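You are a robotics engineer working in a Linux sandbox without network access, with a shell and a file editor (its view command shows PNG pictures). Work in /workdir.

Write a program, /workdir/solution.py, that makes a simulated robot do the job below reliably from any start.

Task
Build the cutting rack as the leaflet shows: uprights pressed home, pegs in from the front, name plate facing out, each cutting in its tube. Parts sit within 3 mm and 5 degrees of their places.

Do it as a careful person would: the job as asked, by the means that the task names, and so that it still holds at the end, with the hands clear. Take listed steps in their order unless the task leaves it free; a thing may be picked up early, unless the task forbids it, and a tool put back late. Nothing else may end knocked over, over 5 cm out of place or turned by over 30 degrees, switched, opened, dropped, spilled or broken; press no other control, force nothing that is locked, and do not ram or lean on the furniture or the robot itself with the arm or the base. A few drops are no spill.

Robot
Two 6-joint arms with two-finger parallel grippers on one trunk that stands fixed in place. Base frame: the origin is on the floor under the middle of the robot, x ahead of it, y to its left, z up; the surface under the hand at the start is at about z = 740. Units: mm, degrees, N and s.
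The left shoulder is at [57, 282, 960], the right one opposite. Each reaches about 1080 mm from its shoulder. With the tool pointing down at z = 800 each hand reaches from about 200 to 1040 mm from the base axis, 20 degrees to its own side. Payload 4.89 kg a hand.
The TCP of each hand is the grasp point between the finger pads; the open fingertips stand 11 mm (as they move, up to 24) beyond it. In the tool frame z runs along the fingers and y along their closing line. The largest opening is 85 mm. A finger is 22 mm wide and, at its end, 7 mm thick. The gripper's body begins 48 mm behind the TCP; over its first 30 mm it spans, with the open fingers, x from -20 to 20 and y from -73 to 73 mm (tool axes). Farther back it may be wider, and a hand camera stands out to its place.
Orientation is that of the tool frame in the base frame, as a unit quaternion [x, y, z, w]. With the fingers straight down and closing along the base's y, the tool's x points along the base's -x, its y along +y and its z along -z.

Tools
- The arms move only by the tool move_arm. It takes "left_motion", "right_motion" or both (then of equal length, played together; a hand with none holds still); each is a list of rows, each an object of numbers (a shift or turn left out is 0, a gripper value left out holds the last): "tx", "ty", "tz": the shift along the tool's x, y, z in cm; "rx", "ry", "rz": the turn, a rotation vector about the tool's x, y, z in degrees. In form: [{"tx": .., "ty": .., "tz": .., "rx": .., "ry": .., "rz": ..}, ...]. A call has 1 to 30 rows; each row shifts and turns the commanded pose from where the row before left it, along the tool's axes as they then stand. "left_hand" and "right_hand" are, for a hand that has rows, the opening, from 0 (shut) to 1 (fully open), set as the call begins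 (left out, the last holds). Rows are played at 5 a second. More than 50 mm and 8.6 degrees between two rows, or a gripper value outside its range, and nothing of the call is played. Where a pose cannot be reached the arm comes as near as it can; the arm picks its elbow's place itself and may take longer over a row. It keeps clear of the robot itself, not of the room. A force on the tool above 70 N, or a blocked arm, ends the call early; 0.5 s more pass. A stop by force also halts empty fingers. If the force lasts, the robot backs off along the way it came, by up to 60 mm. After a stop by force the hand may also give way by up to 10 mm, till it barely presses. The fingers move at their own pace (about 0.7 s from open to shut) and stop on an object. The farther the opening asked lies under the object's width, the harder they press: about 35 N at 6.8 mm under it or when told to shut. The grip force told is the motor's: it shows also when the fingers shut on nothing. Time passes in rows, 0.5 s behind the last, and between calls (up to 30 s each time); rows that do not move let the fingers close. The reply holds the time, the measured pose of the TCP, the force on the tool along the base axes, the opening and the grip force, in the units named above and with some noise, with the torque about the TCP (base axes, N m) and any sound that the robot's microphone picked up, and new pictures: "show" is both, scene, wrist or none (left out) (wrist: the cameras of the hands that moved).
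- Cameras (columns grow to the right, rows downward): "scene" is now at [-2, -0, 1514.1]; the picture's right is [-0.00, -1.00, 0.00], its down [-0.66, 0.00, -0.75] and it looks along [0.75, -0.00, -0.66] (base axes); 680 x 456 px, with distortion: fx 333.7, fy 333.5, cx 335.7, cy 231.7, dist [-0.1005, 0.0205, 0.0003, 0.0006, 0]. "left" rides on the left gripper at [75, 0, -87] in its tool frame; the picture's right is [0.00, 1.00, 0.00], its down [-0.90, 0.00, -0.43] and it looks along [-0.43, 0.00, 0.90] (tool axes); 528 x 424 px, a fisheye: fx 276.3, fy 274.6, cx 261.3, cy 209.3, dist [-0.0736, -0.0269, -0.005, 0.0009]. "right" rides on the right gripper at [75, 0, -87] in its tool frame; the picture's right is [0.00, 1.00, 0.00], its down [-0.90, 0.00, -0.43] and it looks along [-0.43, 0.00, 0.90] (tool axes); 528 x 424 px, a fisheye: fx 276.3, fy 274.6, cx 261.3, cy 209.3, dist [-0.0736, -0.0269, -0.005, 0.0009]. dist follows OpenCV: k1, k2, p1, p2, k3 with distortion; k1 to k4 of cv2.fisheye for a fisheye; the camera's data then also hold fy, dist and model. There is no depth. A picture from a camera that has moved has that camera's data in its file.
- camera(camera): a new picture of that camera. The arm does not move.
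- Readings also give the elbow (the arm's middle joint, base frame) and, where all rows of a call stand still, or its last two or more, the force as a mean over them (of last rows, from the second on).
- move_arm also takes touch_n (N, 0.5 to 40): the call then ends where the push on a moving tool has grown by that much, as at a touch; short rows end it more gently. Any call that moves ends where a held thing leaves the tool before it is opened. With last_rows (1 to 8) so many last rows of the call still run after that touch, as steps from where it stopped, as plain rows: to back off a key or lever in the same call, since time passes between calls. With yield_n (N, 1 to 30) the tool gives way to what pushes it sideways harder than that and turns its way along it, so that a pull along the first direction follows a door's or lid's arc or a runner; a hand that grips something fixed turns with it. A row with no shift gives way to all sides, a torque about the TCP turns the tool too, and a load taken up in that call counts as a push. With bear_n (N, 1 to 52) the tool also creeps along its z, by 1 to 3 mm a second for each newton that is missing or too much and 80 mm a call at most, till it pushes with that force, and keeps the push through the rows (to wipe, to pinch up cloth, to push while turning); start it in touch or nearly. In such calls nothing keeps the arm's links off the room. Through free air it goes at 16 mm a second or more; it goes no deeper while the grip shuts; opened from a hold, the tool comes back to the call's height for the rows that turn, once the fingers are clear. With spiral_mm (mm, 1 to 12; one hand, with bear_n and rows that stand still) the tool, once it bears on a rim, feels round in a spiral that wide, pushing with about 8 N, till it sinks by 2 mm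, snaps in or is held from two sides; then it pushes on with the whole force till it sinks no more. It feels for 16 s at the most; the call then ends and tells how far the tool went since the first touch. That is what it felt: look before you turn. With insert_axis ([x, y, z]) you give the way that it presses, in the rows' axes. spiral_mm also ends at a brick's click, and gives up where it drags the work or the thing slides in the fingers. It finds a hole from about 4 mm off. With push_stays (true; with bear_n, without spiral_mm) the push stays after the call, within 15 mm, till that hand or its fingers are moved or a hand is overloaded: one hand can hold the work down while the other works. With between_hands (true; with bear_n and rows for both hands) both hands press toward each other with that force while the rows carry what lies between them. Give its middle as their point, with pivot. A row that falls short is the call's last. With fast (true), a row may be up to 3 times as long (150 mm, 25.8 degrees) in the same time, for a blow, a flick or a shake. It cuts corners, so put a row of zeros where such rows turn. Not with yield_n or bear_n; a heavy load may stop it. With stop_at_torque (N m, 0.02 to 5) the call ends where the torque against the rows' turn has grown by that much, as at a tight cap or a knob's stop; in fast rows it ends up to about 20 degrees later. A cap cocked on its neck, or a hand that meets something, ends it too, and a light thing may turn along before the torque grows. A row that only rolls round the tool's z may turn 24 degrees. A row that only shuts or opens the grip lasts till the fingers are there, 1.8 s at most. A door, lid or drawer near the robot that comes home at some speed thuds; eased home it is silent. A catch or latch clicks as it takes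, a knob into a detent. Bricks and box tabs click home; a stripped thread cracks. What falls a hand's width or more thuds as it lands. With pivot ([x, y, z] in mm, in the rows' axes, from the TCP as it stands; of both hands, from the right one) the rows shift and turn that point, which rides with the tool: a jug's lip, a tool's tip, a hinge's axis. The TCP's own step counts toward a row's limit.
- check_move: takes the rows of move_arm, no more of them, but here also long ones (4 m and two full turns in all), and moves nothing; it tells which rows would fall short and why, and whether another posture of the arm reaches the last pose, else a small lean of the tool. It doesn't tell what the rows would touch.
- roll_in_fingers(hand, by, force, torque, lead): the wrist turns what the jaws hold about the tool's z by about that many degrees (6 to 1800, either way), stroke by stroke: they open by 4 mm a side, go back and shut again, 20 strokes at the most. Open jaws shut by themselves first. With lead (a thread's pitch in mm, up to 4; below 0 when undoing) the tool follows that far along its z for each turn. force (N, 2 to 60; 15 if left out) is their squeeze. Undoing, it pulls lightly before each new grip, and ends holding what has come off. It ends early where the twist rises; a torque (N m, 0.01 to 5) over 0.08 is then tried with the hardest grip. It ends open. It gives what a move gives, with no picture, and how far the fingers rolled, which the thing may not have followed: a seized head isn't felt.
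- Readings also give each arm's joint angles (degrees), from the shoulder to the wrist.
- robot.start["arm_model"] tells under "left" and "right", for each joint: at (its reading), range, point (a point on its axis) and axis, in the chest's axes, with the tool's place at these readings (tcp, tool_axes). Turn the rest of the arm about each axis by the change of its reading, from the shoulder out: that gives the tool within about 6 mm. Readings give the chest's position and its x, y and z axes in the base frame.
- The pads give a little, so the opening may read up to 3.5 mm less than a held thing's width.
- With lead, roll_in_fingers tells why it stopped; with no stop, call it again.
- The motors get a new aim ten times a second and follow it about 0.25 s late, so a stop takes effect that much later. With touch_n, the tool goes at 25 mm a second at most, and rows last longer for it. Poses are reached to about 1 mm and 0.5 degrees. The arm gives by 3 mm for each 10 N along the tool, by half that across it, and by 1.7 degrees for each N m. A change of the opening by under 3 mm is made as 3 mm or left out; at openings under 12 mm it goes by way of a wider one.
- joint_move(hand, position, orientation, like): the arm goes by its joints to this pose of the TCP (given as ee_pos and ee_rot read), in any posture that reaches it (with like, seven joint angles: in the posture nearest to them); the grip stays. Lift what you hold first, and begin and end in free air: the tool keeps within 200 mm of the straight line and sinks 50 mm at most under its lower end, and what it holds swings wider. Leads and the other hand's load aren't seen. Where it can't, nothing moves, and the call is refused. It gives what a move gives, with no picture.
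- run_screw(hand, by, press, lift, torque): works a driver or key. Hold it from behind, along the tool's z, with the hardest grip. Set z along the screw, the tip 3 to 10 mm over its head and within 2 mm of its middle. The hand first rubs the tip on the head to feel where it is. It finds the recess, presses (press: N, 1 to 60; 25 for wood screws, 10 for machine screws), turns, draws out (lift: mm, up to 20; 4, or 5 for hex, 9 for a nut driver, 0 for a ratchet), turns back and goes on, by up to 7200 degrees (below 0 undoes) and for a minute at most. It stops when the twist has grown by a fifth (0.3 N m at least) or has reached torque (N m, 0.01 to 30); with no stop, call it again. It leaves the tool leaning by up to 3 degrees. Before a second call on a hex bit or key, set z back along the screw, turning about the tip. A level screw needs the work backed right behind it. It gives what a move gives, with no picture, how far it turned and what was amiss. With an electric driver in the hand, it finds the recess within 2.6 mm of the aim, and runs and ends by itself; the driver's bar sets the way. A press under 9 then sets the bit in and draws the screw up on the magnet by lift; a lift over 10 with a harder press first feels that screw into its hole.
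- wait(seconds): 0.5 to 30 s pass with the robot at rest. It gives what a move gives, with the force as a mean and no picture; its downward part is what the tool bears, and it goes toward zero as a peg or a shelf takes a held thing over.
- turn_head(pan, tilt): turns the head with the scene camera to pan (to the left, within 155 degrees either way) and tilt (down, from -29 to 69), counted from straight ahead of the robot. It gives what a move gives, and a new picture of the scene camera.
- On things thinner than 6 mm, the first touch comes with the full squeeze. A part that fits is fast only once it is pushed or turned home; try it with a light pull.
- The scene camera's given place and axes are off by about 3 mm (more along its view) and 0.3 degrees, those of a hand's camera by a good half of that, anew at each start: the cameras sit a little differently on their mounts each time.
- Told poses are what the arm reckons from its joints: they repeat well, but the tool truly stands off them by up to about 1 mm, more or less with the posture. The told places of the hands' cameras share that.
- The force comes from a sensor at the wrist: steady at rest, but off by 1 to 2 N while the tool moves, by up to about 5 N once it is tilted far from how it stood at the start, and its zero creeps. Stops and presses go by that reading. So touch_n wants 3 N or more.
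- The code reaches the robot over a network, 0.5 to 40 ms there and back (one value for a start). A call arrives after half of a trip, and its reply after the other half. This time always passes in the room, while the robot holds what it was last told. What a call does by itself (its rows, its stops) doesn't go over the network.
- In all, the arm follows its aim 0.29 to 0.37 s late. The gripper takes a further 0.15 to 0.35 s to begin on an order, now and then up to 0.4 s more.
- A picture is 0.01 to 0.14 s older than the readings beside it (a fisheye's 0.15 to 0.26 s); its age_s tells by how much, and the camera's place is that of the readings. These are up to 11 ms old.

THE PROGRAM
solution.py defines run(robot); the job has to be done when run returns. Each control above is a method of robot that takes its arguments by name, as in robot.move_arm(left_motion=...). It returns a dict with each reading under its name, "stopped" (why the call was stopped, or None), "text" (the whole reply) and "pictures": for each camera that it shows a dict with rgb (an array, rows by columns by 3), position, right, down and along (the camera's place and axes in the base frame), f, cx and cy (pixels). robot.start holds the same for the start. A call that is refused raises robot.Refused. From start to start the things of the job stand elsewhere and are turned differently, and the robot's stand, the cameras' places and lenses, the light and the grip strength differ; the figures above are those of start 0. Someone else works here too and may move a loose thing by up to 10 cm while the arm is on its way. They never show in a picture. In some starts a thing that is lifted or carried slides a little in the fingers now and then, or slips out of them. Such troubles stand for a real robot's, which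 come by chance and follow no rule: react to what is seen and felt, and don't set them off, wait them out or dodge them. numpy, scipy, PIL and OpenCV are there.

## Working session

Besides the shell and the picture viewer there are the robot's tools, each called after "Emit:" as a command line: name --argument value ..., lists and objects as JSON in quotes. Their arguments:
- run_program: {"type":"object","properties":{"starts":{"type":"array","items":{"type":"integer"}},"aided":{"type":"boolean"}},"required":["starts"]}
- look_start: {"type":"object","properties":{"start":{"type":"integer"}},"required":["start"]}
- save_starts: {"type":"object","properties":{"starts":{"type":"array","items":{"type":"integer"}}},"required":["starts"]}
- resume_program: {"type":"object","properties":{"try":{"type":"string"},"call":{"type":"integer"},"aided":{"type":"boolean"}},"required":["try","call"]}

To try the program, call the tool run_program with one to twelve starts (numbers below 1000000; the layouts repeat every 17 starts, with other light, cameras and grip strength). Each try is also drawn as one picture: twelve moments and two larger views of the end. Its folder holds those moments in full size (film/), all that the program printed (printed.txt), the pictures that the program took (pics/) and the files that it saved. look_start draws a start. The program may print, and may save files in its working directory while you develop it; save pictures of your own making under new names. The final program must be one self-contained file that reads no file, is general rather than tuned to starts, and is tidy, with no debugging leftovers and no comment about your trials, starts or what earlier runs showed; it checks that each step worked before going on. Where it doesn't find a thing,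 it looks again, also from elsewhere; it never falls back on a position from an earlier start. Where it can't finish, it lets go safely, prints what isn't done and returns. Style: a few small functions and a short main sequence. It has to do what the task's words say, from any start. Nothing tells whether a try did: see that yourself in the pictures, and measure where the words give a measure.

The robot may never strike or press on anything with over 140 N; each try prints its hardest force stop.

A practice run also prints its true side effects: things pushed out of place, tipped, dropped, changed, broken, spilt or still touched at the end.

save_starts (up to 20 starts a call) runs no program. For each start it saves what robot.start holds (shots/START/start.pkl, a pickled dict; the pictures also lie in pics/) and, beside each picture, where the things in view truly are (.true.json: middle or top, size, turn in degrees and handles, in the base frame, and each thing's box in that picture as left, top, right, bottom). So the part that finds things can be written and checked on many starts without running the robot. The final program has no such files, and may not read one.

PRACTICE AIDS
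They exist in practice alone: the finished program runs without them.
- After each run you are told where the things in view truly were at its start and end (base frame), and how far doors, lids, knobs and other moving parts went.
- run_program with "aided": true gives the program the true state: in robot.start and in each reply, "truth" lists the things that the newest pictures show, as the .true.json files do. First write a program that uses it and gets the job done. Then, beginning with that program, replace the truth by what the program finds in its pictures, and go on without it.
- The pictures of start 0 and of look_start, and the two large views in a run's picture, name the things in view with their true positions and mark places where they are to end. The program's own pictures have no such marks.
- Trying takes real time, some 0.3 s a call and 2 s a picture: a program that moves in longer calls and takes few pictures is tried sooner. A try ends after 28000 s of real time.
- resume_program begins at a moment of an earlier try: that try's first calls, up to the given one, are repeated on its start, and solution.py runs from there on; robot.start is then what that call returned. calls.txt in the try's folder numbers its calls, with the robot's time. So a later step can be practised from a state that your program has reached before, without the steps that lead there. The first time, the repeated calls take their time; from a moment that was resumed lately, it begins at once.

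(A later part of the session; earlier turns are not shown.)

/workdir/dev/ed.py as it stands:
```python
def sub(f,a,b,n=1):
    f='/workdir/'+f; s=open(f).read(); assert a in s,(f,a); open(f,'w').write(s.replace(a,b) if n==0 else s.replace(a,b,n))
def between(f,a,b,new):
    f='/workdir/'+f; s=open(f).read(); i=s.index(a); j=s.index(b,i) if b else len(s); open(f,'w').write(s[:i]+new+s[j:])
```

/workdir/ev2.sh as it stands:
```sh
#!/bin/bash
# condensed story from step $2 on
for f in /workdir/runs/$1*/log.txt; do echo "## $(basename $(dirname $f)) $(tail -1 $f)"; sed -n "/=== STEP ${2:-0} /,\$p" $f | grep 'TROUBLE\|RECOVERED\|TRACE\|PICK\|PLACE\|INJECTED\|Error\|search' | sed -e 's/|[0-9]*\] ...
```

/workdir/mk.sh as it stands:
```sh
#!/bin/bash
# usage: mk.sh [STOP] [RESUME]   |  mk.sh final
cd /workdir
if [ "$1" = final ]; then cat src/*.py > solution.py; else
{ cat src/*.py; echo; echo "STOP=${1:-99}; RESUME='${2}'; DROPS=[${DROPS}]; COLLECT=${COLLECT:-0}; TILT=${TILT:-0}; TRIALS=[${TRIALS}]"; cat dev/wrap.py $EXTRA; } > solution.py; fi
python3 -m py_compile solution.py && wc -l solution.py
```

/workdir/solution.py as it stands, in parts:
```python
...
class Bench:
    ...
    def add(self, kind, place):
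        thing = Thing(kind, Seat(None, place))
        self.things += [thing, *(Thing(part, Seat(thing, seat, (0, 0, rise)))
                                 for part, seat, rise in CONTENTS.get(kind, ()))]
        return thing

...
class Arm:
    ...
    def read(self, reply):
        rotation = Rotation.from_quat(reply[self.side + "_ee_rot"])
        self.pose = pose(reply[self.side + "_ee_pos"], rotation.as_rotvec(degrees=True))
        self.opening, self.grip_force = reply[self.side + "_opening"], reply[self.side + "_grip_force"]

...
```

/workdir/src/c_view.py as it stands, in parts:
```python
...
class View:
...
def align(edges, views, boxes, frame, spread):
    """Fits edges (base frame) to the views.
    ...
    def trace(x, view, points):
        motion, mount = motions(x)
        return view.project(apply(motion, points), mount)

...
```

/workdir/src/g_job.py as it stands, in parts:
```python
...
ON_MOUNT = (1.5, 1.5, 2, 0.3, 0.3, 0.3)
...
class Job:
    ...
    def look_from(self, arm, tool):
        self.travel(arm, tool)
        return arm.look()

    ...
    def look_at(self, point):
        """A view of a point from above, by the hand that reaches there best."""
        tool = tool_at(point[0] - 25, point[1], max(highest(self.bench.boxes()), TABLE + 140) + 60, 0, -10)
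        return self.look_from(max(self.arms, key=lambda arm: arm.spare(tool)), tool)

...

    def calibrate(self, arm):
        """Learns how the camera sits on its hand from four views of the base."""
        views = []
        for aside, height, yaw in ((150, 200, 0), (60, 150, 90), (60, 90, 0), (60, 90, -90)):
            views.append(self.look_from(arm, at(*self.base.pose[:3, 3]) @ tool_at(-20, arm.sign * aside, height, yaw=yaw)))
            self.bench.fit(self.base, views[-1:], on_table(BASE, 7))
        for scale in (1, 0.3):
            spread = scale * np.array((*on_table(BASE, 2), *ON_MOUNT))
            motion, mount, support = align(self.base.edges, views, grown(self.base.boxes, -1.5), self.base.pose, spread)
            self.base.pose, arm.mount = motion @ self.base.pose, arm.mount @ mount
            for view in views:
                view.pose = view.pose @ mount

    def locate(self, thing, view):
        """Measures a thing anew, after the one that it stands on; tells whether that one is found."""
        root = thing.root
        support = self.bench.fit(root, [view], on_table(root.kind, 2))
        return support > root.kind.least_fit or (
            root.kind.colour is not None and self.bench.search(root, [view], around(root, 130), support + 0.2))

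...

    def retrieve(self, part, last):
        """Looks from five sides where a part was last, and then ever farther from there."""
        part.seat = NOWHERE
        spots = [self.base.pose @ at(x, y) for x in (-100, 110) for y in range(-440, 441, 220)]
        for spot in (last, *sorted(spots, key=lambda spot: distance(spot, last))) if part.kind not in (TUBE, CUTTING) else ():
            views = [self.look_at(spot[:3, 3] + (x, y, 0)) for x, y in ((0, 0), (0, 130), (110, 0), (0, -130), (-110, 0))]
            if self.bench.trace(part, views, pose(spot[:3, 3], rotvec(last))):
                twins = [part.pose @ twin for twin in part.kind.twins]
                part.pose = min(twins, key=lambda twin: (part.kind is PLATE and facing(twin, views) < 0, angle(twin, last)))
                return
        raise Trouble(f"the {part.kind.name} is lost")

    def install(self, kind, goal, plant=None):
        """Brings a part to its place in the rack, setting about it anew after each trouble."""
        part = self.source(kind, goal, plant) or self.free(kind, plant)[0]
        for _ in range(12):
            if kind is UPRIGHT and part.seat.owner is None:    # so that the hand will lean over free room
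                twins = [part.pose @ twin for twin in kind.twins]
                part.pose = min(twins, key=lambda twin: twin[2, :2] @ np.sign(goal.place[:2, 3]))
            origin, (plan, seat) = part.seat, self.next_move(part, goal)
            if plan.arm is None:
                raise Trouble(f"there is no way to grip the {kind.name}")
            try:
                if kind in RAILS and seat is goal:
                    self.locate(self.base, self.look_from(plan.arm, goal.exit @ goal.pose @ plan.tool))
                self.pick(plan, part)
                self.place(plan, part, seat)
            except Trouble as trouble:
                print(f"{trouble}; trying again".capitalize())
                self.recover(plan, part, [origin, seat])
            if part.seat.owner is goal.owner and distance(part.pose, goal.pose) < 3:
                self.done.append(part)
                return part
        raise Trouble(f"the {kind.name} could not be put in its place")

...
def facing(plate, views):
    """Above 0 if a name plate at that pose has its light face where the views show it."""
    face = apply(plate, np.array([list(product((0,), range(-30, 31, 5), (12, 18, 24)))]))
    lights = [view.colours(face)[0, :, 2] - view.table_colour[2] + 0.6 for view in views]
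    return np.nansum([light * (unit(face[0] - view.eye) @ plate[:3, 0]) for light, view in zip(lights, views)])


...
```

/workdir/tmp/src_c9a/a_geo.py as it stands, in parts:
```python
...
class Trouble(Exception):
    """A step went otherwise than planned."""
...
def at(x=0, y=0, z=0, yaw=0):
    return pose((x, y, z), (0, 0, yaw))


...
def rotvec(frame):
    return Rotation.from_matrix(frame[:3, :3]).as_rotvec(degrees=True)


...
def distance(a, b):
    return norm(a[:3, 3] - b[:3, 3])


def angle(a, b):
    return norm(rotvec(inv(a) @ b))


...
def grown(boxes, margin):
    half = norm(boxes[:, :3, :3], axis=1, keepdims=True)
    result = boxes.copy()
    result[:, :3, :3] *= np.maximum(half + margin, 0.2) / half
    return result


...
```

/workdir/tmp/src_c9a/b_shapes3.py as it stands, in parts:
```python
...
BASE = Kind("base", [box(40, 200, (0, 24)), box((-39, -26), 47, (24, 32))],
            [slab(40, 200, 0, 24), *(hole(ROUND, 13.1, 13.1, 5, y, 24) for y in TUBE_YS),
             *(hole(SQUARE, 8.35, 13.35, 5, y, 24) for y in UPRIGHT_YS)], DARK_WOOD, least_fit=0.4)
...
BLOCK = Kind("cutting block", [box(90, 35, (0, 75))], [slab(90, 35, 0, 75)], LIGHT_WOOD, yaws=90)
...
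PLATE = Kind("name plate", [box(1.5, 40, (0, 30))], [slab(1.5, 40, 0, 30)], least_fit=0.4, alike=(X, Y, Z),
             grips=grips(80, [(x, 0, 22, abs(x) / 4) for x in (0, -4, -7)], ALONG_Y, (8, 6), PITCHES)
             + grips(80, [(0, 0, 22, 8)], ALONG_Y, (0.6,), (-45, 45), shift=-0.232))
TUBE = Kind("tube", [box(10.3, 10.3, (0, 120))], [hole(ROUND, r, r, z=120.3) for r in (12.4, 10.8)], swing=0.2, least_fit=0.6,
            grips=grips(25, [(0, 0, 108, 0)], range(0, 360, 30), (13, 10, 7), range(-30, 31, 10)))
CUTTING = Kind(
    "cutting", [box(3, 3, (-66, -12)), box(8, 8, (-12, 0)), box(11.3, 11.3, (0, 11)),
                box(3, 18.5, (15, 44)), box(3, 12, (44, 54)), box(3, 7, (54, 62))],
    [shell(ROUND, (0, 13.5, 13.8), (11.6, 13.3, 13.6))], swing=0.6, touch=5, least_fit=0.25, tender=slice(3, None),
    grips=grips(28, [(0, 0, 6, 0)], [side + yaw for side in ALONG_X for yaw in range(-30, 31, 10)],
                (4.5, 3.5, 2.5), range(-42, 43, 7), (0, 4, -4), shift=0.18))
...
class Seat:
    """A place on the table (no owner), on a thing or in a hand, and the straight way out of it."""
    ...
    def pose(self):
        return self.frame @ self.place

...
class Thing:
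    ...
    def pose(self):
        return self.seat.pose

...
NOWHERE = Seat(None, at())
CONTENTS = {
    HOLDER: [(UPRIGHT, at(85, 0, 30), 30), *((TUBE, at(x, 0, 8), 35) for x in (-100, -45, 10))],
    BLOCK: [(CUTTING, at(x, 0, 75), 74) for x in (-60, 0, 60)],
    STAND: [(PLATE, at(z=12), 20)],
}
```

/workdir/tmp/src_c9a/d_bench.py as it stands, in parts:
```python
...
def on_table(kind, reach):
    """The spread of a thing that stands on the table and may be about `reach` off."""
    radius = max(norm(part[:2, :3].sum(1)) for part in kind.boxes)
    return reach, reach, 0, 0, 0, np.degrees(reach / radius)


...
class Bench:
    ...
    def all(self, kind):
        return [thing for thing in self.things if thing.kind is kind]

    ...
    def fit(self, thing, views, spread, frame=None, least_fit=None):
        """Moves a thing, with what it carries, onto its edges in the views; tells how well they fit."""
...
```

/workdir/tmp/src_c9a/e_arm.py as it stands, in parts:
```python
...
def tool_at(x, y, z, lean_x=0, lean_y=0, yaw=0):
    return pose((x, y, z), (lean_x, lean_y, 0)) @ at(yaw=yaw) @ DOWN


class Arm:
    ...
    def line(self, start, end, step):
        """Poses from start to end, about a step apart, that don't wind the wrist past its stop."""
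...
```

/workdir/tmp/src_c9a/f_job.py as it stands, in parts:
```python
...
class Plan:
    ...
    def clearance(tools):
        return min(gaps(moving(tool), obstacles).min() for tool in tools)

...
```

Emit:
run_program --starts '[102,104,106,107]'

```text
start 102: the program ran to its end; ended at 260 s after 147 calls; force stops 0; side effects: none; picture: runs/044_start102/film.png
truly, at the start (base frame, mm): rack base middle [846.0, 56.0, 756.0], turned -93.0 degrees; locking peg middle [785.0, 388.0, 749.0], turned -108.0 degrees; locking peg middle [818.0, 463.0, 749.0], turned -63.0 degrees; dark rail middle [720.0, 54.0, 756.0], turned -93.0 degrees; green rail middle [988.0, 46.0, 756.0], turned -90.0 degrees; rooting tube middle [752.0, 315.0, 808.0], turned -90.0 degrees; pothos cutting middle [818.0, -329.0, 812.0], turned -107.0 degrees; rooting tube middle [807.0, 315.0, 808.0], turned -90.0 degrees; inch plant cutting middle [1016.0, 458.0, 812.0], turned -85.0 degrees; rooting tube middle [862.0, 316.0, 808.0], turned -90.0 degrees; coleus cutting middle [897.0, 447.0, 812.0], turned -85.0 degrees; rooting tube middle [745.0, -208.0, 808.0], turned -94.0 degrees; pothos cutting middle [933.0, -364.0, 812.0], turned -107.0 degrees; rooting tube middle [800.0, -212.0, 808.0], turned -94.0 degrees; inch plant cutting middle [956.0, 452.0, 812.0], turned -85.0 degrees; rooting tube middle [854.0, -216.0, 808.0], turned -94.0 degrees
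truly, at the end (base frame, mm): rack base middle [846.0, 56.0, 756.0], turned -93.0 degrees; locking peg middle [785.0, 388.0, 749.0], turned -108.0 degrees; locking peg middle [818.0, 463.0, 749.0], turned -63.0 degrees; dark rail middle [720.0, 54.0, 756.0], turned -93.0 degrees; green rail middle [988.0, 46.0, 756.0], turned -90.0 degrees; rooting tube middle [752.0, 315.0, 808.0], turned -90.0 degrees; pothos cutting middle [818.0, -329.0, 812.0], turned -107.0 degrees; rooting tube middle [807.0, 315.0, 808.0], turned -90.0 degrees; inch plant cutting middle [1016.0, 458.0, 812.0], turned -85.0 degrees; rooting tube middle [862.0, 316.0, 808.0], turned -90.0 degrees; coleus cutting middle [897.0, 447.0, 812.0], turned -85.0 degrees; rooting tube middle [745.0, -208.0, 808.0], turned -94.0 degrees; pothos cutting middle [933.0, -364.0, 812.0], turned -107.0 degrees; rooting tube middle [800.0, -212.0, 808.0], turned -94.0 degrees; inch plant cutting middle [956.0, 452.0, 812.0], turned -85.0 degrees; rooting tube middle [854.0, -216.0, 808.0], turned -94.0 degrees
A move ended early: injected drop; trying again
The rack is built.

start 104: the program ran to its end; ended at 184 s after 105 calls; force stops 1, the hardest at 84 N; side effects: none; picture: runs/044_start104/film.png
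truly, at the start (base frame, mm): rack base middle [852.0, 7.0, 756.0], turned -83.0 degrees; locking peg middle [698.0, 351.0, 749.0], turned -116.0 degrees; locking peg middle [806.0, 466.0, 749.0], turned -60.0 degrees; dark rail middle [728.0, 12.0, 756.0], turned -95.0 degrees; green rail middle [992.0, -19.0, 756.0], turned -89.0 degrees; rooting tube middle [708.0, 264.0, 808.0], turned -90.0 degrees; pothos cutting middle [809.0, -419.0, 812.0], turned -83.0 degrees; rooting tube middle [763.0, 264.0, 808.0], turned -90.0 degrees; inch plant cutting middle [979.0, 358.0, 812.0], turned -92.0 degrees; rooting tube middle [818.0, 264.0, 808.0], turned -90.0 degrees; coleus cutting middle [859.0, 362.0, 812.0], turned -92.0 degrees; rooting tube middle [716.0, -268.0, 808.0], turned -92.0 degrees; pothos cutting middle [929.0, -404.0, 812.0], turned -83.0 degrees; rooting tube middle [771.0, -270.0, 808.0], turned -92.0 degrees; inch plant cutting middle [919.0, 360.0, 812.0], turned -92.0 degrees; rooting tube middle [826.0, -272.0, 808.0], turned -92.0 degrees
truly, at the end (base frame, mm): rack base middle [852.0, 7.0, 756.0], turned -83.0 degrees; locking peg middle [698.0, 351.0, 749.0], turned -116.0 degrees; locking peg middle [806.0, 466.0, 749.0], turned -60.0 degrees; dark rail middle [728.0, 12.0, 756.0], turned -95.0 degrees; green rail middle [992.0, -19.0, 756.0], turned -89.0 degrees; rooting tube middle [708.0, 264.0, 808.0], turned -90.0 degrees; pothos cutting middle [809.0, -419.0, 812.0], turned -83.0 degrees; rooting tube middle [763.0, 264.0, 808.0], turned -90.0 degrees; inch plant cutting middle [979.0, 358.0, 812.0], turned -92.0 degrees; rooting tube middle [818.0, 264.0, 808.0], turned -90.0 degrees; coleus cutting middle [859.0,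 362.0, 812.0], turned -92.0 degrees; rooting tube middle [716.0, -268.0, 808.0], turned -92.0 degrees; pothos cutting middle [929.0, -404.0, 812.0], turned -83.0 degrees; rooting tube middle [771.0, -270.0, 808.0], turned -92.0 degrees; inch plant cutting middle [919.0, 360.0, 812.0], turned -92.0 degrees; rooting tube middle [826.0, -271.0, 808.0], turned -91.0 degrees
A move ended early: stopped in row 23 (right hand): the force on the tool passed its limit at 84 n (the readings are from after the stop); the commanded pose is now the measured one; trying again
The rack is built.

start 106: the program ran to its end; ended at 176 s after 97 calls; force stops 0; side effects: none; picture: runs/044_start106/film.png
truly, at the start (base frame, mm): rack base middle [779.0, 85.0, 756.0], turned -90.0 degrees; locking peg middle [617.0, 441.0, 749.0], turned -91.0 degrees; locking peg middle [606.0, 504.0, 749.0], turned -37.0 degrees; dark rail middle [655.0, 90.0, 756.0], turned -91.0 degrees; green rail middle [882.0, 107.0, 756.0], turned -90.0 degrees; rooting tube middle [629.0, 357.0, 808.0], turned -88.0 degrees; pothos cutting middle [715.0, -334.0, 812.0], turned -58.0 degrees; rooting tube middle [684.0, 359.0, 808.0], turned -88.0 degrees; inch plant cutting middle [832.0, 533.0, 812.0], turned -71.0 degrees; rooting tube middle [739.0, 361.0, 808.0], turned -88.0 degrees; coleus cutting middle [719.0, 493.0, 812.0], turned -71.0 degrees; rooting tube middle [620.0, -164.0, 808.0], turned -91.0 degrees; pothos cutting middle [816.0, -270.0, 812.0], turned -58.0 degrees; rooting tube middle [675.0, -166.0, 808.0], turned -91.0 degrees; inch plant cutting middle [776.0, 513.0, 812.0], turned -71.0 degrees; rooting tube middle [730.0, -167.0, 808.0], turned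 -91.0 degrees
truly, at the end (base frame, mm): rack base middle [779.0, 85.0, 756.0], turned -90.0 degrees; locking peg middle [617.0, 441.0, 749.0], turned -91.0 degrees; locking peg middle [606.0, 504.0, 749.0], turned -37.0 degrees; dark rail middle [655.0, 90.0, 756.0], turned -91.0 degrees; green rail middle [882.0, 107.0, 756.0], turned -90.0 degrees; rooting tube middle [629.0, 357.0, 808.0], turned -88.0 degrees; pothos cutting middle [714.0, -336.0, 812.0], turned -36.0 degrees; rooting tube middle [684.0, 359.0, 808.0], turned -88.0 degrees; inch plant cutting middle [832.0, 533.0, 812.0], turned -71.0 degrees; rooting tube middle [739.0, 361.0, 808.0], turned -88.0 degrees; coleus cutting middle [719.0, 493.0, 812.0], turned -71.0 degrees; rooting tube middle [620.0, -164.0, 808.0], turned -91.0 degrees; pothos cutting middle [816.0, -271.0, 812.0], turned -57.0 degrees; rooting tube middle [675.0, -166.0, 808.0], turned -91.0 degrees; inch plant cutting middle [776.0, 513.0, 812.0], turned -71.0 degrees; rooting tube middle [730.0, -167.0, 808.0], turned -91.0 degrees
A move ended early: fell short; trying again
The rack is built.

start 107: the program ran to its end; ended at 201 s after 108 calls; force stops 1, the hardest at 75 N; side effects: none; picture: runs/044_start107/film.png
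truly, at the start (base frame, mm): rack base middle [771.0, 163.0, 756.0], turned -92.0 degrees; locking peg middle [621.0, 490.0, 749.0], turned -91.0 degrees; locking peg middle [597.0, 560.0, 749.0], turned -66.0 degrees; dark rail middle [672.0, 149.0, 756.0], turned -91.0 degrees; green rail middle [880.0, 150.0, 756.0], turned -90.0 degrees; rooting tube middle [615.0, 415.0, 808.0], turned -89.0 degrees; pothos cutting middle [789.0, -209.0, 812.0], turned -90.0 degrees; rooting tube middle [670.0, 416.0, 808.0], turned -89.0 degrees; inch plant cutting middle [818.0, 515.0, 812.0], turned -102.0 degrees; rooting tube middle [725.0, 418.0, 808.0], turned -89.0 degrees; coleus cutting middle [701.0, 541.0, 812.0], turned -102.0 degrees; rooting tube middle [617.0, -118.0, 808.0], turned -86.0 degrees; pothos cutting middle [909.0, -210.0, 812.0], turned -90.0 degrees; rooting tube middle [672.0, -114.0, 808.0], turned -86.0 degrees; inch plant cutting middle [760.0, 528.0, 812.0], turned -102.0 degrees; rooting tube middle [727.0, -110.0, 808.0], turned -86.0 degrees
truly, at the end (base frame, mm): rack base middle [771.0, 163.0, 756.0], turned -92.0 degrees; locking peg middle [621.0, 490.0, 749.0], turned -91.0 degrees; locking peg middle [597.0, 560.0, 749.0], turned -66.0 degrees; dark rail middle [672.0, 149.0, 756.0], turned -91.0 degrees; green rail middle [880.0, 150.0, 756.0], turned -90.0 degrees; rooting tube middle [615.0, 415.0, 808.0], turned -89.0 degrees; pothos cutting middle [789.0, -209.0, 812.0], turned -90.0 degrees; rooting tube middle [670.0, 416.0, 808.0], turned -89.0 degrees; inch plant cutting middle [818.0, 515.0, 812.0], turned -102.0 degrees; rooting tube middle [725.0, 418.0, 808.0], turned -89.0 degrees; coleus cutting middle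 [701.0, 541.0, 812.0], turned -102.0 degrees; rooting tube middle [617.0, -118.0, 808.0], turned -86.0 degrees; pothos cutting middle [909.0, -210.0, 812.0], turned -90.0 degrees; rooting tube middle [672.0, -113.0, 808.0], turned -87.0 degrees; inch plant cutting middle [760.0, 528.0, 812.0], turned -102.0 degrees; rooting tube middle [727.0, -110.0, 808.0], turned -86.0 degrees
A move ended early: stopped in row 26 (left hand): the force on the tool passed its limit at 75 n (the readings are from after the stop); the commanded pose is now the measured one; trying again
The rack is built.
```

```bash
cd /workdir && ./ev2.sh 044 0 120 | head -90
```

```text
## 044_start102 [147|260] END real 249
[47 PICK name plate [ 726.6 -381.2 752. ] right cost 1.3 w 80 z [0.0, -0.0, -1.0]
[61 PLACE name plate [813.9 57.3 764. ]
[65 INJECTED DROP name plate 0 9 697.9 -287.2 787.7 / 25.46 -18.69 -4.81
[65 TROUBLE in place : a move ended early: injected drop
[85 TRACE name plate True [ 671.7 -285.2 741.5] up [1.0, 0.0, 0.0]
[85 PICK name plate [ 685.7 -279.8 741.5] right cost 24.7 w 80 z [0.66, 0.25, -0.71]
[98 PLACE name plate [ 726.5 -381.8 752. ]
[118 PICK name plate [ 728.6 -381.3 752.2] right cost 2.7 w 80 z [-0.0, -0.0, -1.0]
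[131 PLACE name plate [813.9 57.3 764. ]
## 044_start104 [105|184] END real 174
[47 PICK name plate [ 699.9 -396.2 752. ] right cost 0.8 w 80 z [0.0, 0.0, -1.0]
[61 PLACE name plate [820.1 3.8 764. ]
[63 TROUBLE in travel : a move ended early: stopped in row 23 (right hand): the force on the tool passed its limit at 84
[63 PLACE name plate [ 699.9 -396.3 752. ]
[79 RECOVERED plate stand 700.1 -396.7 752.0 / 0.03 0.04 5.05
[79 PICK name plate [ 700.1 -396.7 752. ] right cost 0.8 w 80 z [-0.0, 0.0, -1.0]
[92 PLACE name plate [820.1 3.8 764. ]
## 044_start106 [97|176] END real 164
[47 PICK name plate [ 608. -284.3 752. ] right cost 0.7 w 80 z [0.0, 0.0, -1.0]
[61 PLACE name plate [746.8 85.3 764. ]
[63 TROUBLE in travel : a move ended early: fell short
[63 PLACE name plate [ 609.3 -284. 752. ]
[64 TROUBLE in travel : a move ended early: fell short
[70 RECOVERED plate stand 606.6 -284.6 752.0 / 0.05 -0.00 18.72
[70 PICK name plate [ 606.6 -284.6 752. ] right cost 0.7 w 80 z [-0.0, 0.0, -1.0]
[83 PLACE name plate [746.8 85.3 764. ]
## 044_start107 [108|201] END real 181
[47 PICK name plate [ 651.3 -252.2 752. ] left cost 1.4 w 80 z [0.0, -0.0, -1.0]
[60 PLACE name plate [739.3 163.5 764. ]
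[62 TROUBLE in travel : a move ended early: stopped in row 26 (left hand): the force on the tool passed its limit at 75 
[62 PLACE name plate [ 651.1 -251.9 752. ]
[80 RECOVERED plate stand 651.3 -252.9 752.0 / 0.15 0.08 -14.13
[80 PICK name plate [ 651.3 -252.9 752. ] left cost 1.4 w 80 z [-0.0, 0.0, -1.0]
[95 PLACE name plate [739.3 163.5 764. ]
```

```bash
cd /workdir && sed -n '/PLACE name/,$p' runs/044_start106/log.txt | head -16 | cut -c1-170; sed -n '60,68p' runs/044_start106/calls.txt | cut -c1-260
```

```text
[61|113] PLACE name plate [746.8  85.3 764. ]
[63|122]   r move err [ 0.4  1.5 23.1] -0.76yaw F [-15.2, 10.6, 56.8] T-0.34 80.0 fell short
[63|122] TROUBLE in travel : a move ended early: fell short
[63|122] RECOVER name plate
[63|122] PLACE name plate [ 609.3 -284.   752. ]
[64|128]   r move err [ -0.8  -0.2 -17.1] 0.75yaw F [-3.5, 3.8, 17.2] T-0.10 80.0 fell short
[64|128] TROUBLE in travel : a move ended early: fell short
[65|129]   r move touch_n=4 err [ 0.3 -0.1 14.4] 0.14yaw F [0.4, 1.1, 1.2] T0.02 80.8 stopped in row 4 (
[66|130]   r grip 85.0 -> 85.2 0.1 F [-0.2, 0.6, -0.7] 
[70|135]   fit15 v70 plate stand sup 0.94 d -2.6 -0.5 0.0 / 0.00 0.00 0.35  at 606.7 -284.5 18.75
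[70|135]   fit16 v70 plate stand sup 0.91 d -0.1 -0.1 0.0 / 0.00 0.00 -0.04  at 606.6 -284.6 18.72
[70|135]   fit17 v70 name plate sup 0.97 d -0.0 -0.0 0.0 / 0.05 -0.01 0.00
[70|135] RECOVERED plate stand 606.6 -284.6 752.0 / 0.05 -0.00 18.72
[70|135] PICK name plate  [ 606.6 -284.6  752. ] right cost 0.7 w 80 o 85 at [-0.  0. 27.] z [-0.0, 0.0, -1.0] yaw 19 spare 357
[72|138]   r grip 85.0 -> 85.2 0.0 F [0.2, 0.2, 0.0] 
[74|138]   fit18 v74 plate stand sup 0.83 d 0.5 0.3 0.0 / 0.00 0.00 -0.02  at 607.1 -284.3 18.70
60 112.9 s wait
61 112.9 s camera
62 116.7 s move_arm
63 121.7 s move_arm
64 127.5 s move_arm
65 128.7 s move_arm
66 129.8 s move_arm
67 132.3 s move_arm
68 133.8 s move_arm
```

View /workdir/runs/044_start106/film.png

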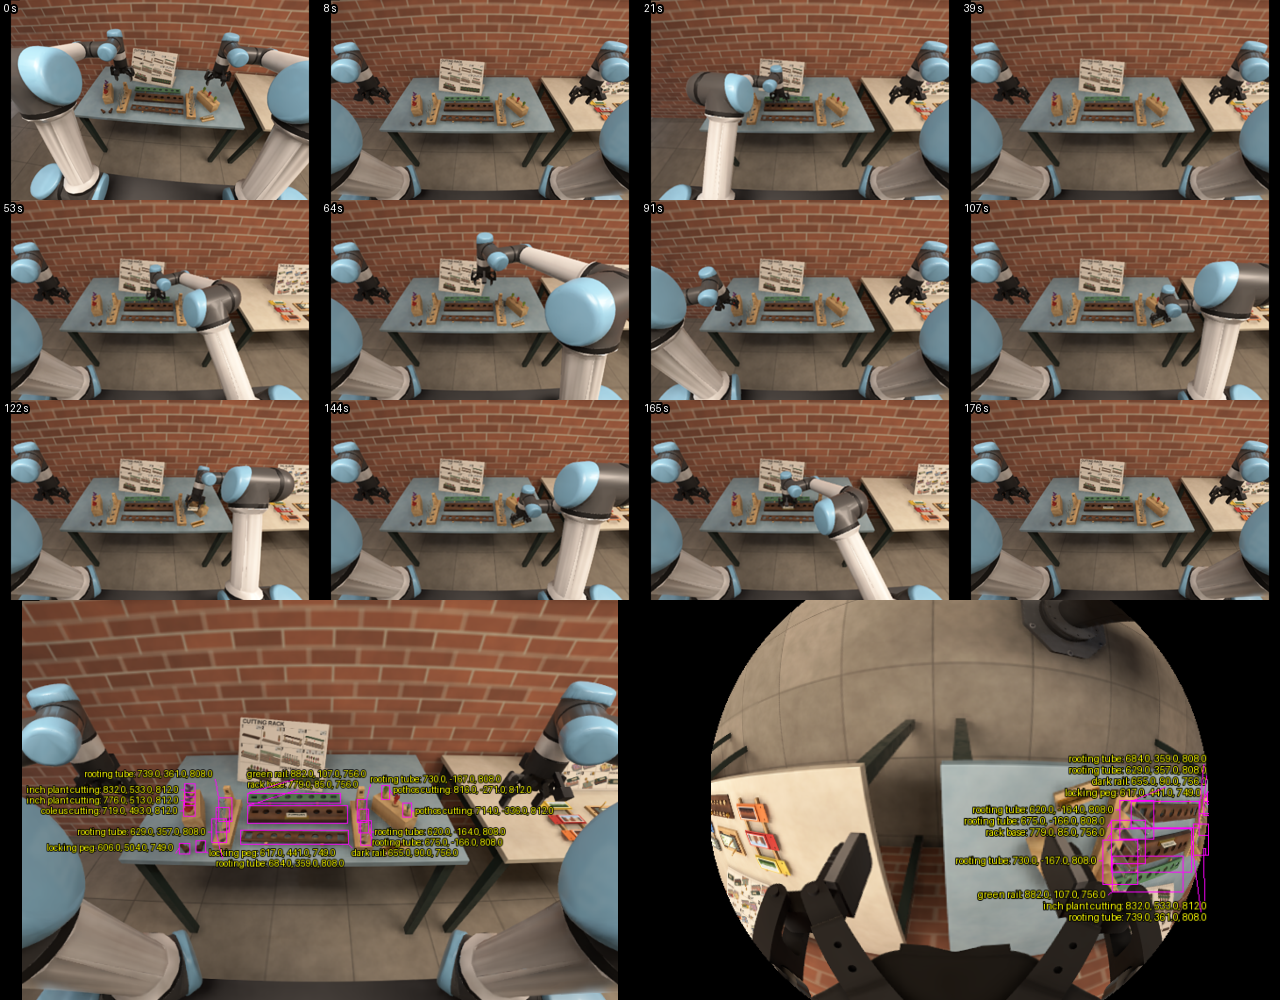

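```bash
cd /workdir && ./mk.sh final && awk 'length>120 {print FILENAME": "FNR": "length": "$0}' src/*.py; python3 -m pyflakes solution.py 2>&1 | head; python3 - <<'EOF'
import re,ast
s=open('/workdir/solution.py').read(); t=ast.parse(s)
names=set()
for n in ast.walk(t):
    if isinstance(n,(ast.FunctionDef,ast.ClassDef)): names.add(n.name)
    if isinstance(n,ast.Name) and isinstance(n.ctx,ast.Store): names.add(n.id)
    if isinstance(n,ast.alias): names.add(n.asname or n.name)
print([n for n in names if len(re.findall(r'\b'+re.escape(n)+r'\b',s))<2])
for f in ast.walk(t):
    if isinstance(f,ast.FunctionDef):
        st={n.id for n in ast.walk(f) if isinstance(n,ast.Name) and isinstance(n.ctx,ast.Store)}|{a.arg for a in f.args.args}
        ld={n.id for n in ast.walk(f) if isinstance(n,ast.Name) and isinstance(n.ctx,ast.Load)}
        if st-ld-{'_','self'}: print('unused',f.name,st-ld)
        if f.end_lineno-f.lineno>24: print('long',f.name,f.end_lineno-f.lineno+1)
EOF
```

```text
1388 solution.py
src/b_shapes3.py: 96: 126: TUBE = Kind("tube", [box(10.3, 10.3, (0, 120))], [hole(ROUND, r, r, z=120.3) for r in (12.4, 10.8)], swing=0.2, least_fit=0.6,
src/f_job.py: 86: 123:                 return [tool for leg in zip(tools, tools[1:]) for tool in arm.line(*leg, 8 if clearance(leg) < 12 else 40)]
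src/g_job.py: 83: 123:             views.append(self.look_from(arm, at(*self.base.pose[:3, 3]) @ tool_at(-20, arm.sign * aside, height, yaw=yaw)))
src/g_job.py: 290: 128:             seats += [Seat(block, place, (0, 0, rise)) for block in self.bench.all(BLOCK) for _, place, rise in CONTENTS[BLOCK]]
src/g_job.py: 368: 126:         for spot in (last, *sorted(spots, key=lambda spot: distance(spot, last))) if part.kind not in (TUBE, CUTTING) else ():
src/g_job.py: 369: 122:             views = [self.look_at(spot[:3, 3] + (x, y, 0)) for x, y in ((0, 0), (0, 130), (110, 0), (0, -130), (-110, 0))]
src/g_job.py: 372: 124:                 part.pose = min(twins, key=lambda twin: (part.kind is PLATE and facing(twin, views) < 0, angle(twin, last)))
python3.13: No module named pyflakes
['run']
long sightings 29
long tumbles 36
long align 36
long plan_grip 28
long plan_route 27
unused calibrate {'support'}
long pick 33
long place 28
```

```bash
cd /workdir/dev && cat > e_c9d.py <<'EOF'
from ed import *
sub('src/b_shapes3.py','''for r in (12.4, 10.8)], swing=0.2, least_fit=0.6,
            grips=grips(25''','''for r in (12.4, 10.8)],
            swing=0.2, least_fit=0.6,
            grips=grips(25''')
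sub('src/f_job.py','''                return [tool for leg in zip(tools, tools[1:]) for tool in arm.line(*leg, 8 if clearance(leg) < 12 else 40)]
''','''                return [tool for leg in zip(tools, tools[1:])
                        for tool in arm.line(*leg, 8 if clearance(leg) < 12 else 40)]
''')
between('src/g_job.py','    def calibrate(','    def locate(','''    def calibrate(self, arm):
        """Learns how the camera sits on its hand from four views of the base."""
        base, views = self.base, []
        for aside, height, yaw in ((150, 200, 0), (60, 150, 90), (60, 90, 0), (60, 90, -90)):
            views.append(self.look_from(arm, tool_at(*base.pose[:3, 3] + (-20, arm.sign * aside, height), yaw=yaw)))
            self.bench.fit(base, views[-1:], on_table(BASE, 7))
        for scale in (1, 0.3):
            spread = scale * np.array((*on_table(BASE, 2), *ON_MOUNT))
            motion, mount, support = align(base.edges, views, grown(base.boxes, -1.5), base.pose, spread)
            if support < BASE.least_fit:
                raise Trouble(f"the {arm.side} camera's views of the base do not agree")
            base.pose, arm.mount = motion @ base.pose, arm.mount @ mount
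            for view in views:
                view.pose = view.pose @ mount

''')
sub('src/g_job.py','''            seats += [Seat(block, place, (0, 0, rise)) for block in self.bench.all(BLOCK) for _, place, rise in CONTENTS[BLOCK]]
''','''            seats += [Seat(block, place, (0, 0, rise))
                      for block in self.bench.all(BLOCK) for _, place, rise in CONTENTS[BLOCK]]
''')
between('src/g_job.py','    def retrieve(','    def install(','''    def retrieve(self, part, last):
        """Looks from five sides where a part was last, and then ever farther from there."""
        kind, part.seat = part.kind, NOWHERE
        if kind in (TUBE, CUTTING):
            raise Trouble(f"a {kind.name} has fallen")
        spots = [self.base.pose @ at(x, y) for x in (-100, 110) for y in range(-440, 441, 220)]
        for spot in (last, *sorted(spots, key=lambda spot: distance(spot, last))):
            views = [self.look_at(spot[:3, 3] + aside) for aside in (0, 130 * Y, 110 * X, -130 * Y, -110 * X)]
            if self.bench.trace(part, views, pose(spot[:3, 3], rotvec(last))):
                twins = [part.pose @ twin for twin in kind.twins]
                part.pose = min(twins, key=lambda twin: (kind is PLATE and facing(twin, views) < 0, angle(twin, last)))
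                return
        raise Trouble(f"the {kind.name} is lost")

''')
EOF
python3 e_c9d.py; cd ..; ./mk.sh; awk 'length>120 {print FILENAME": "FNR": "length}' src/*.py
```

```text
1527 solution.py
```

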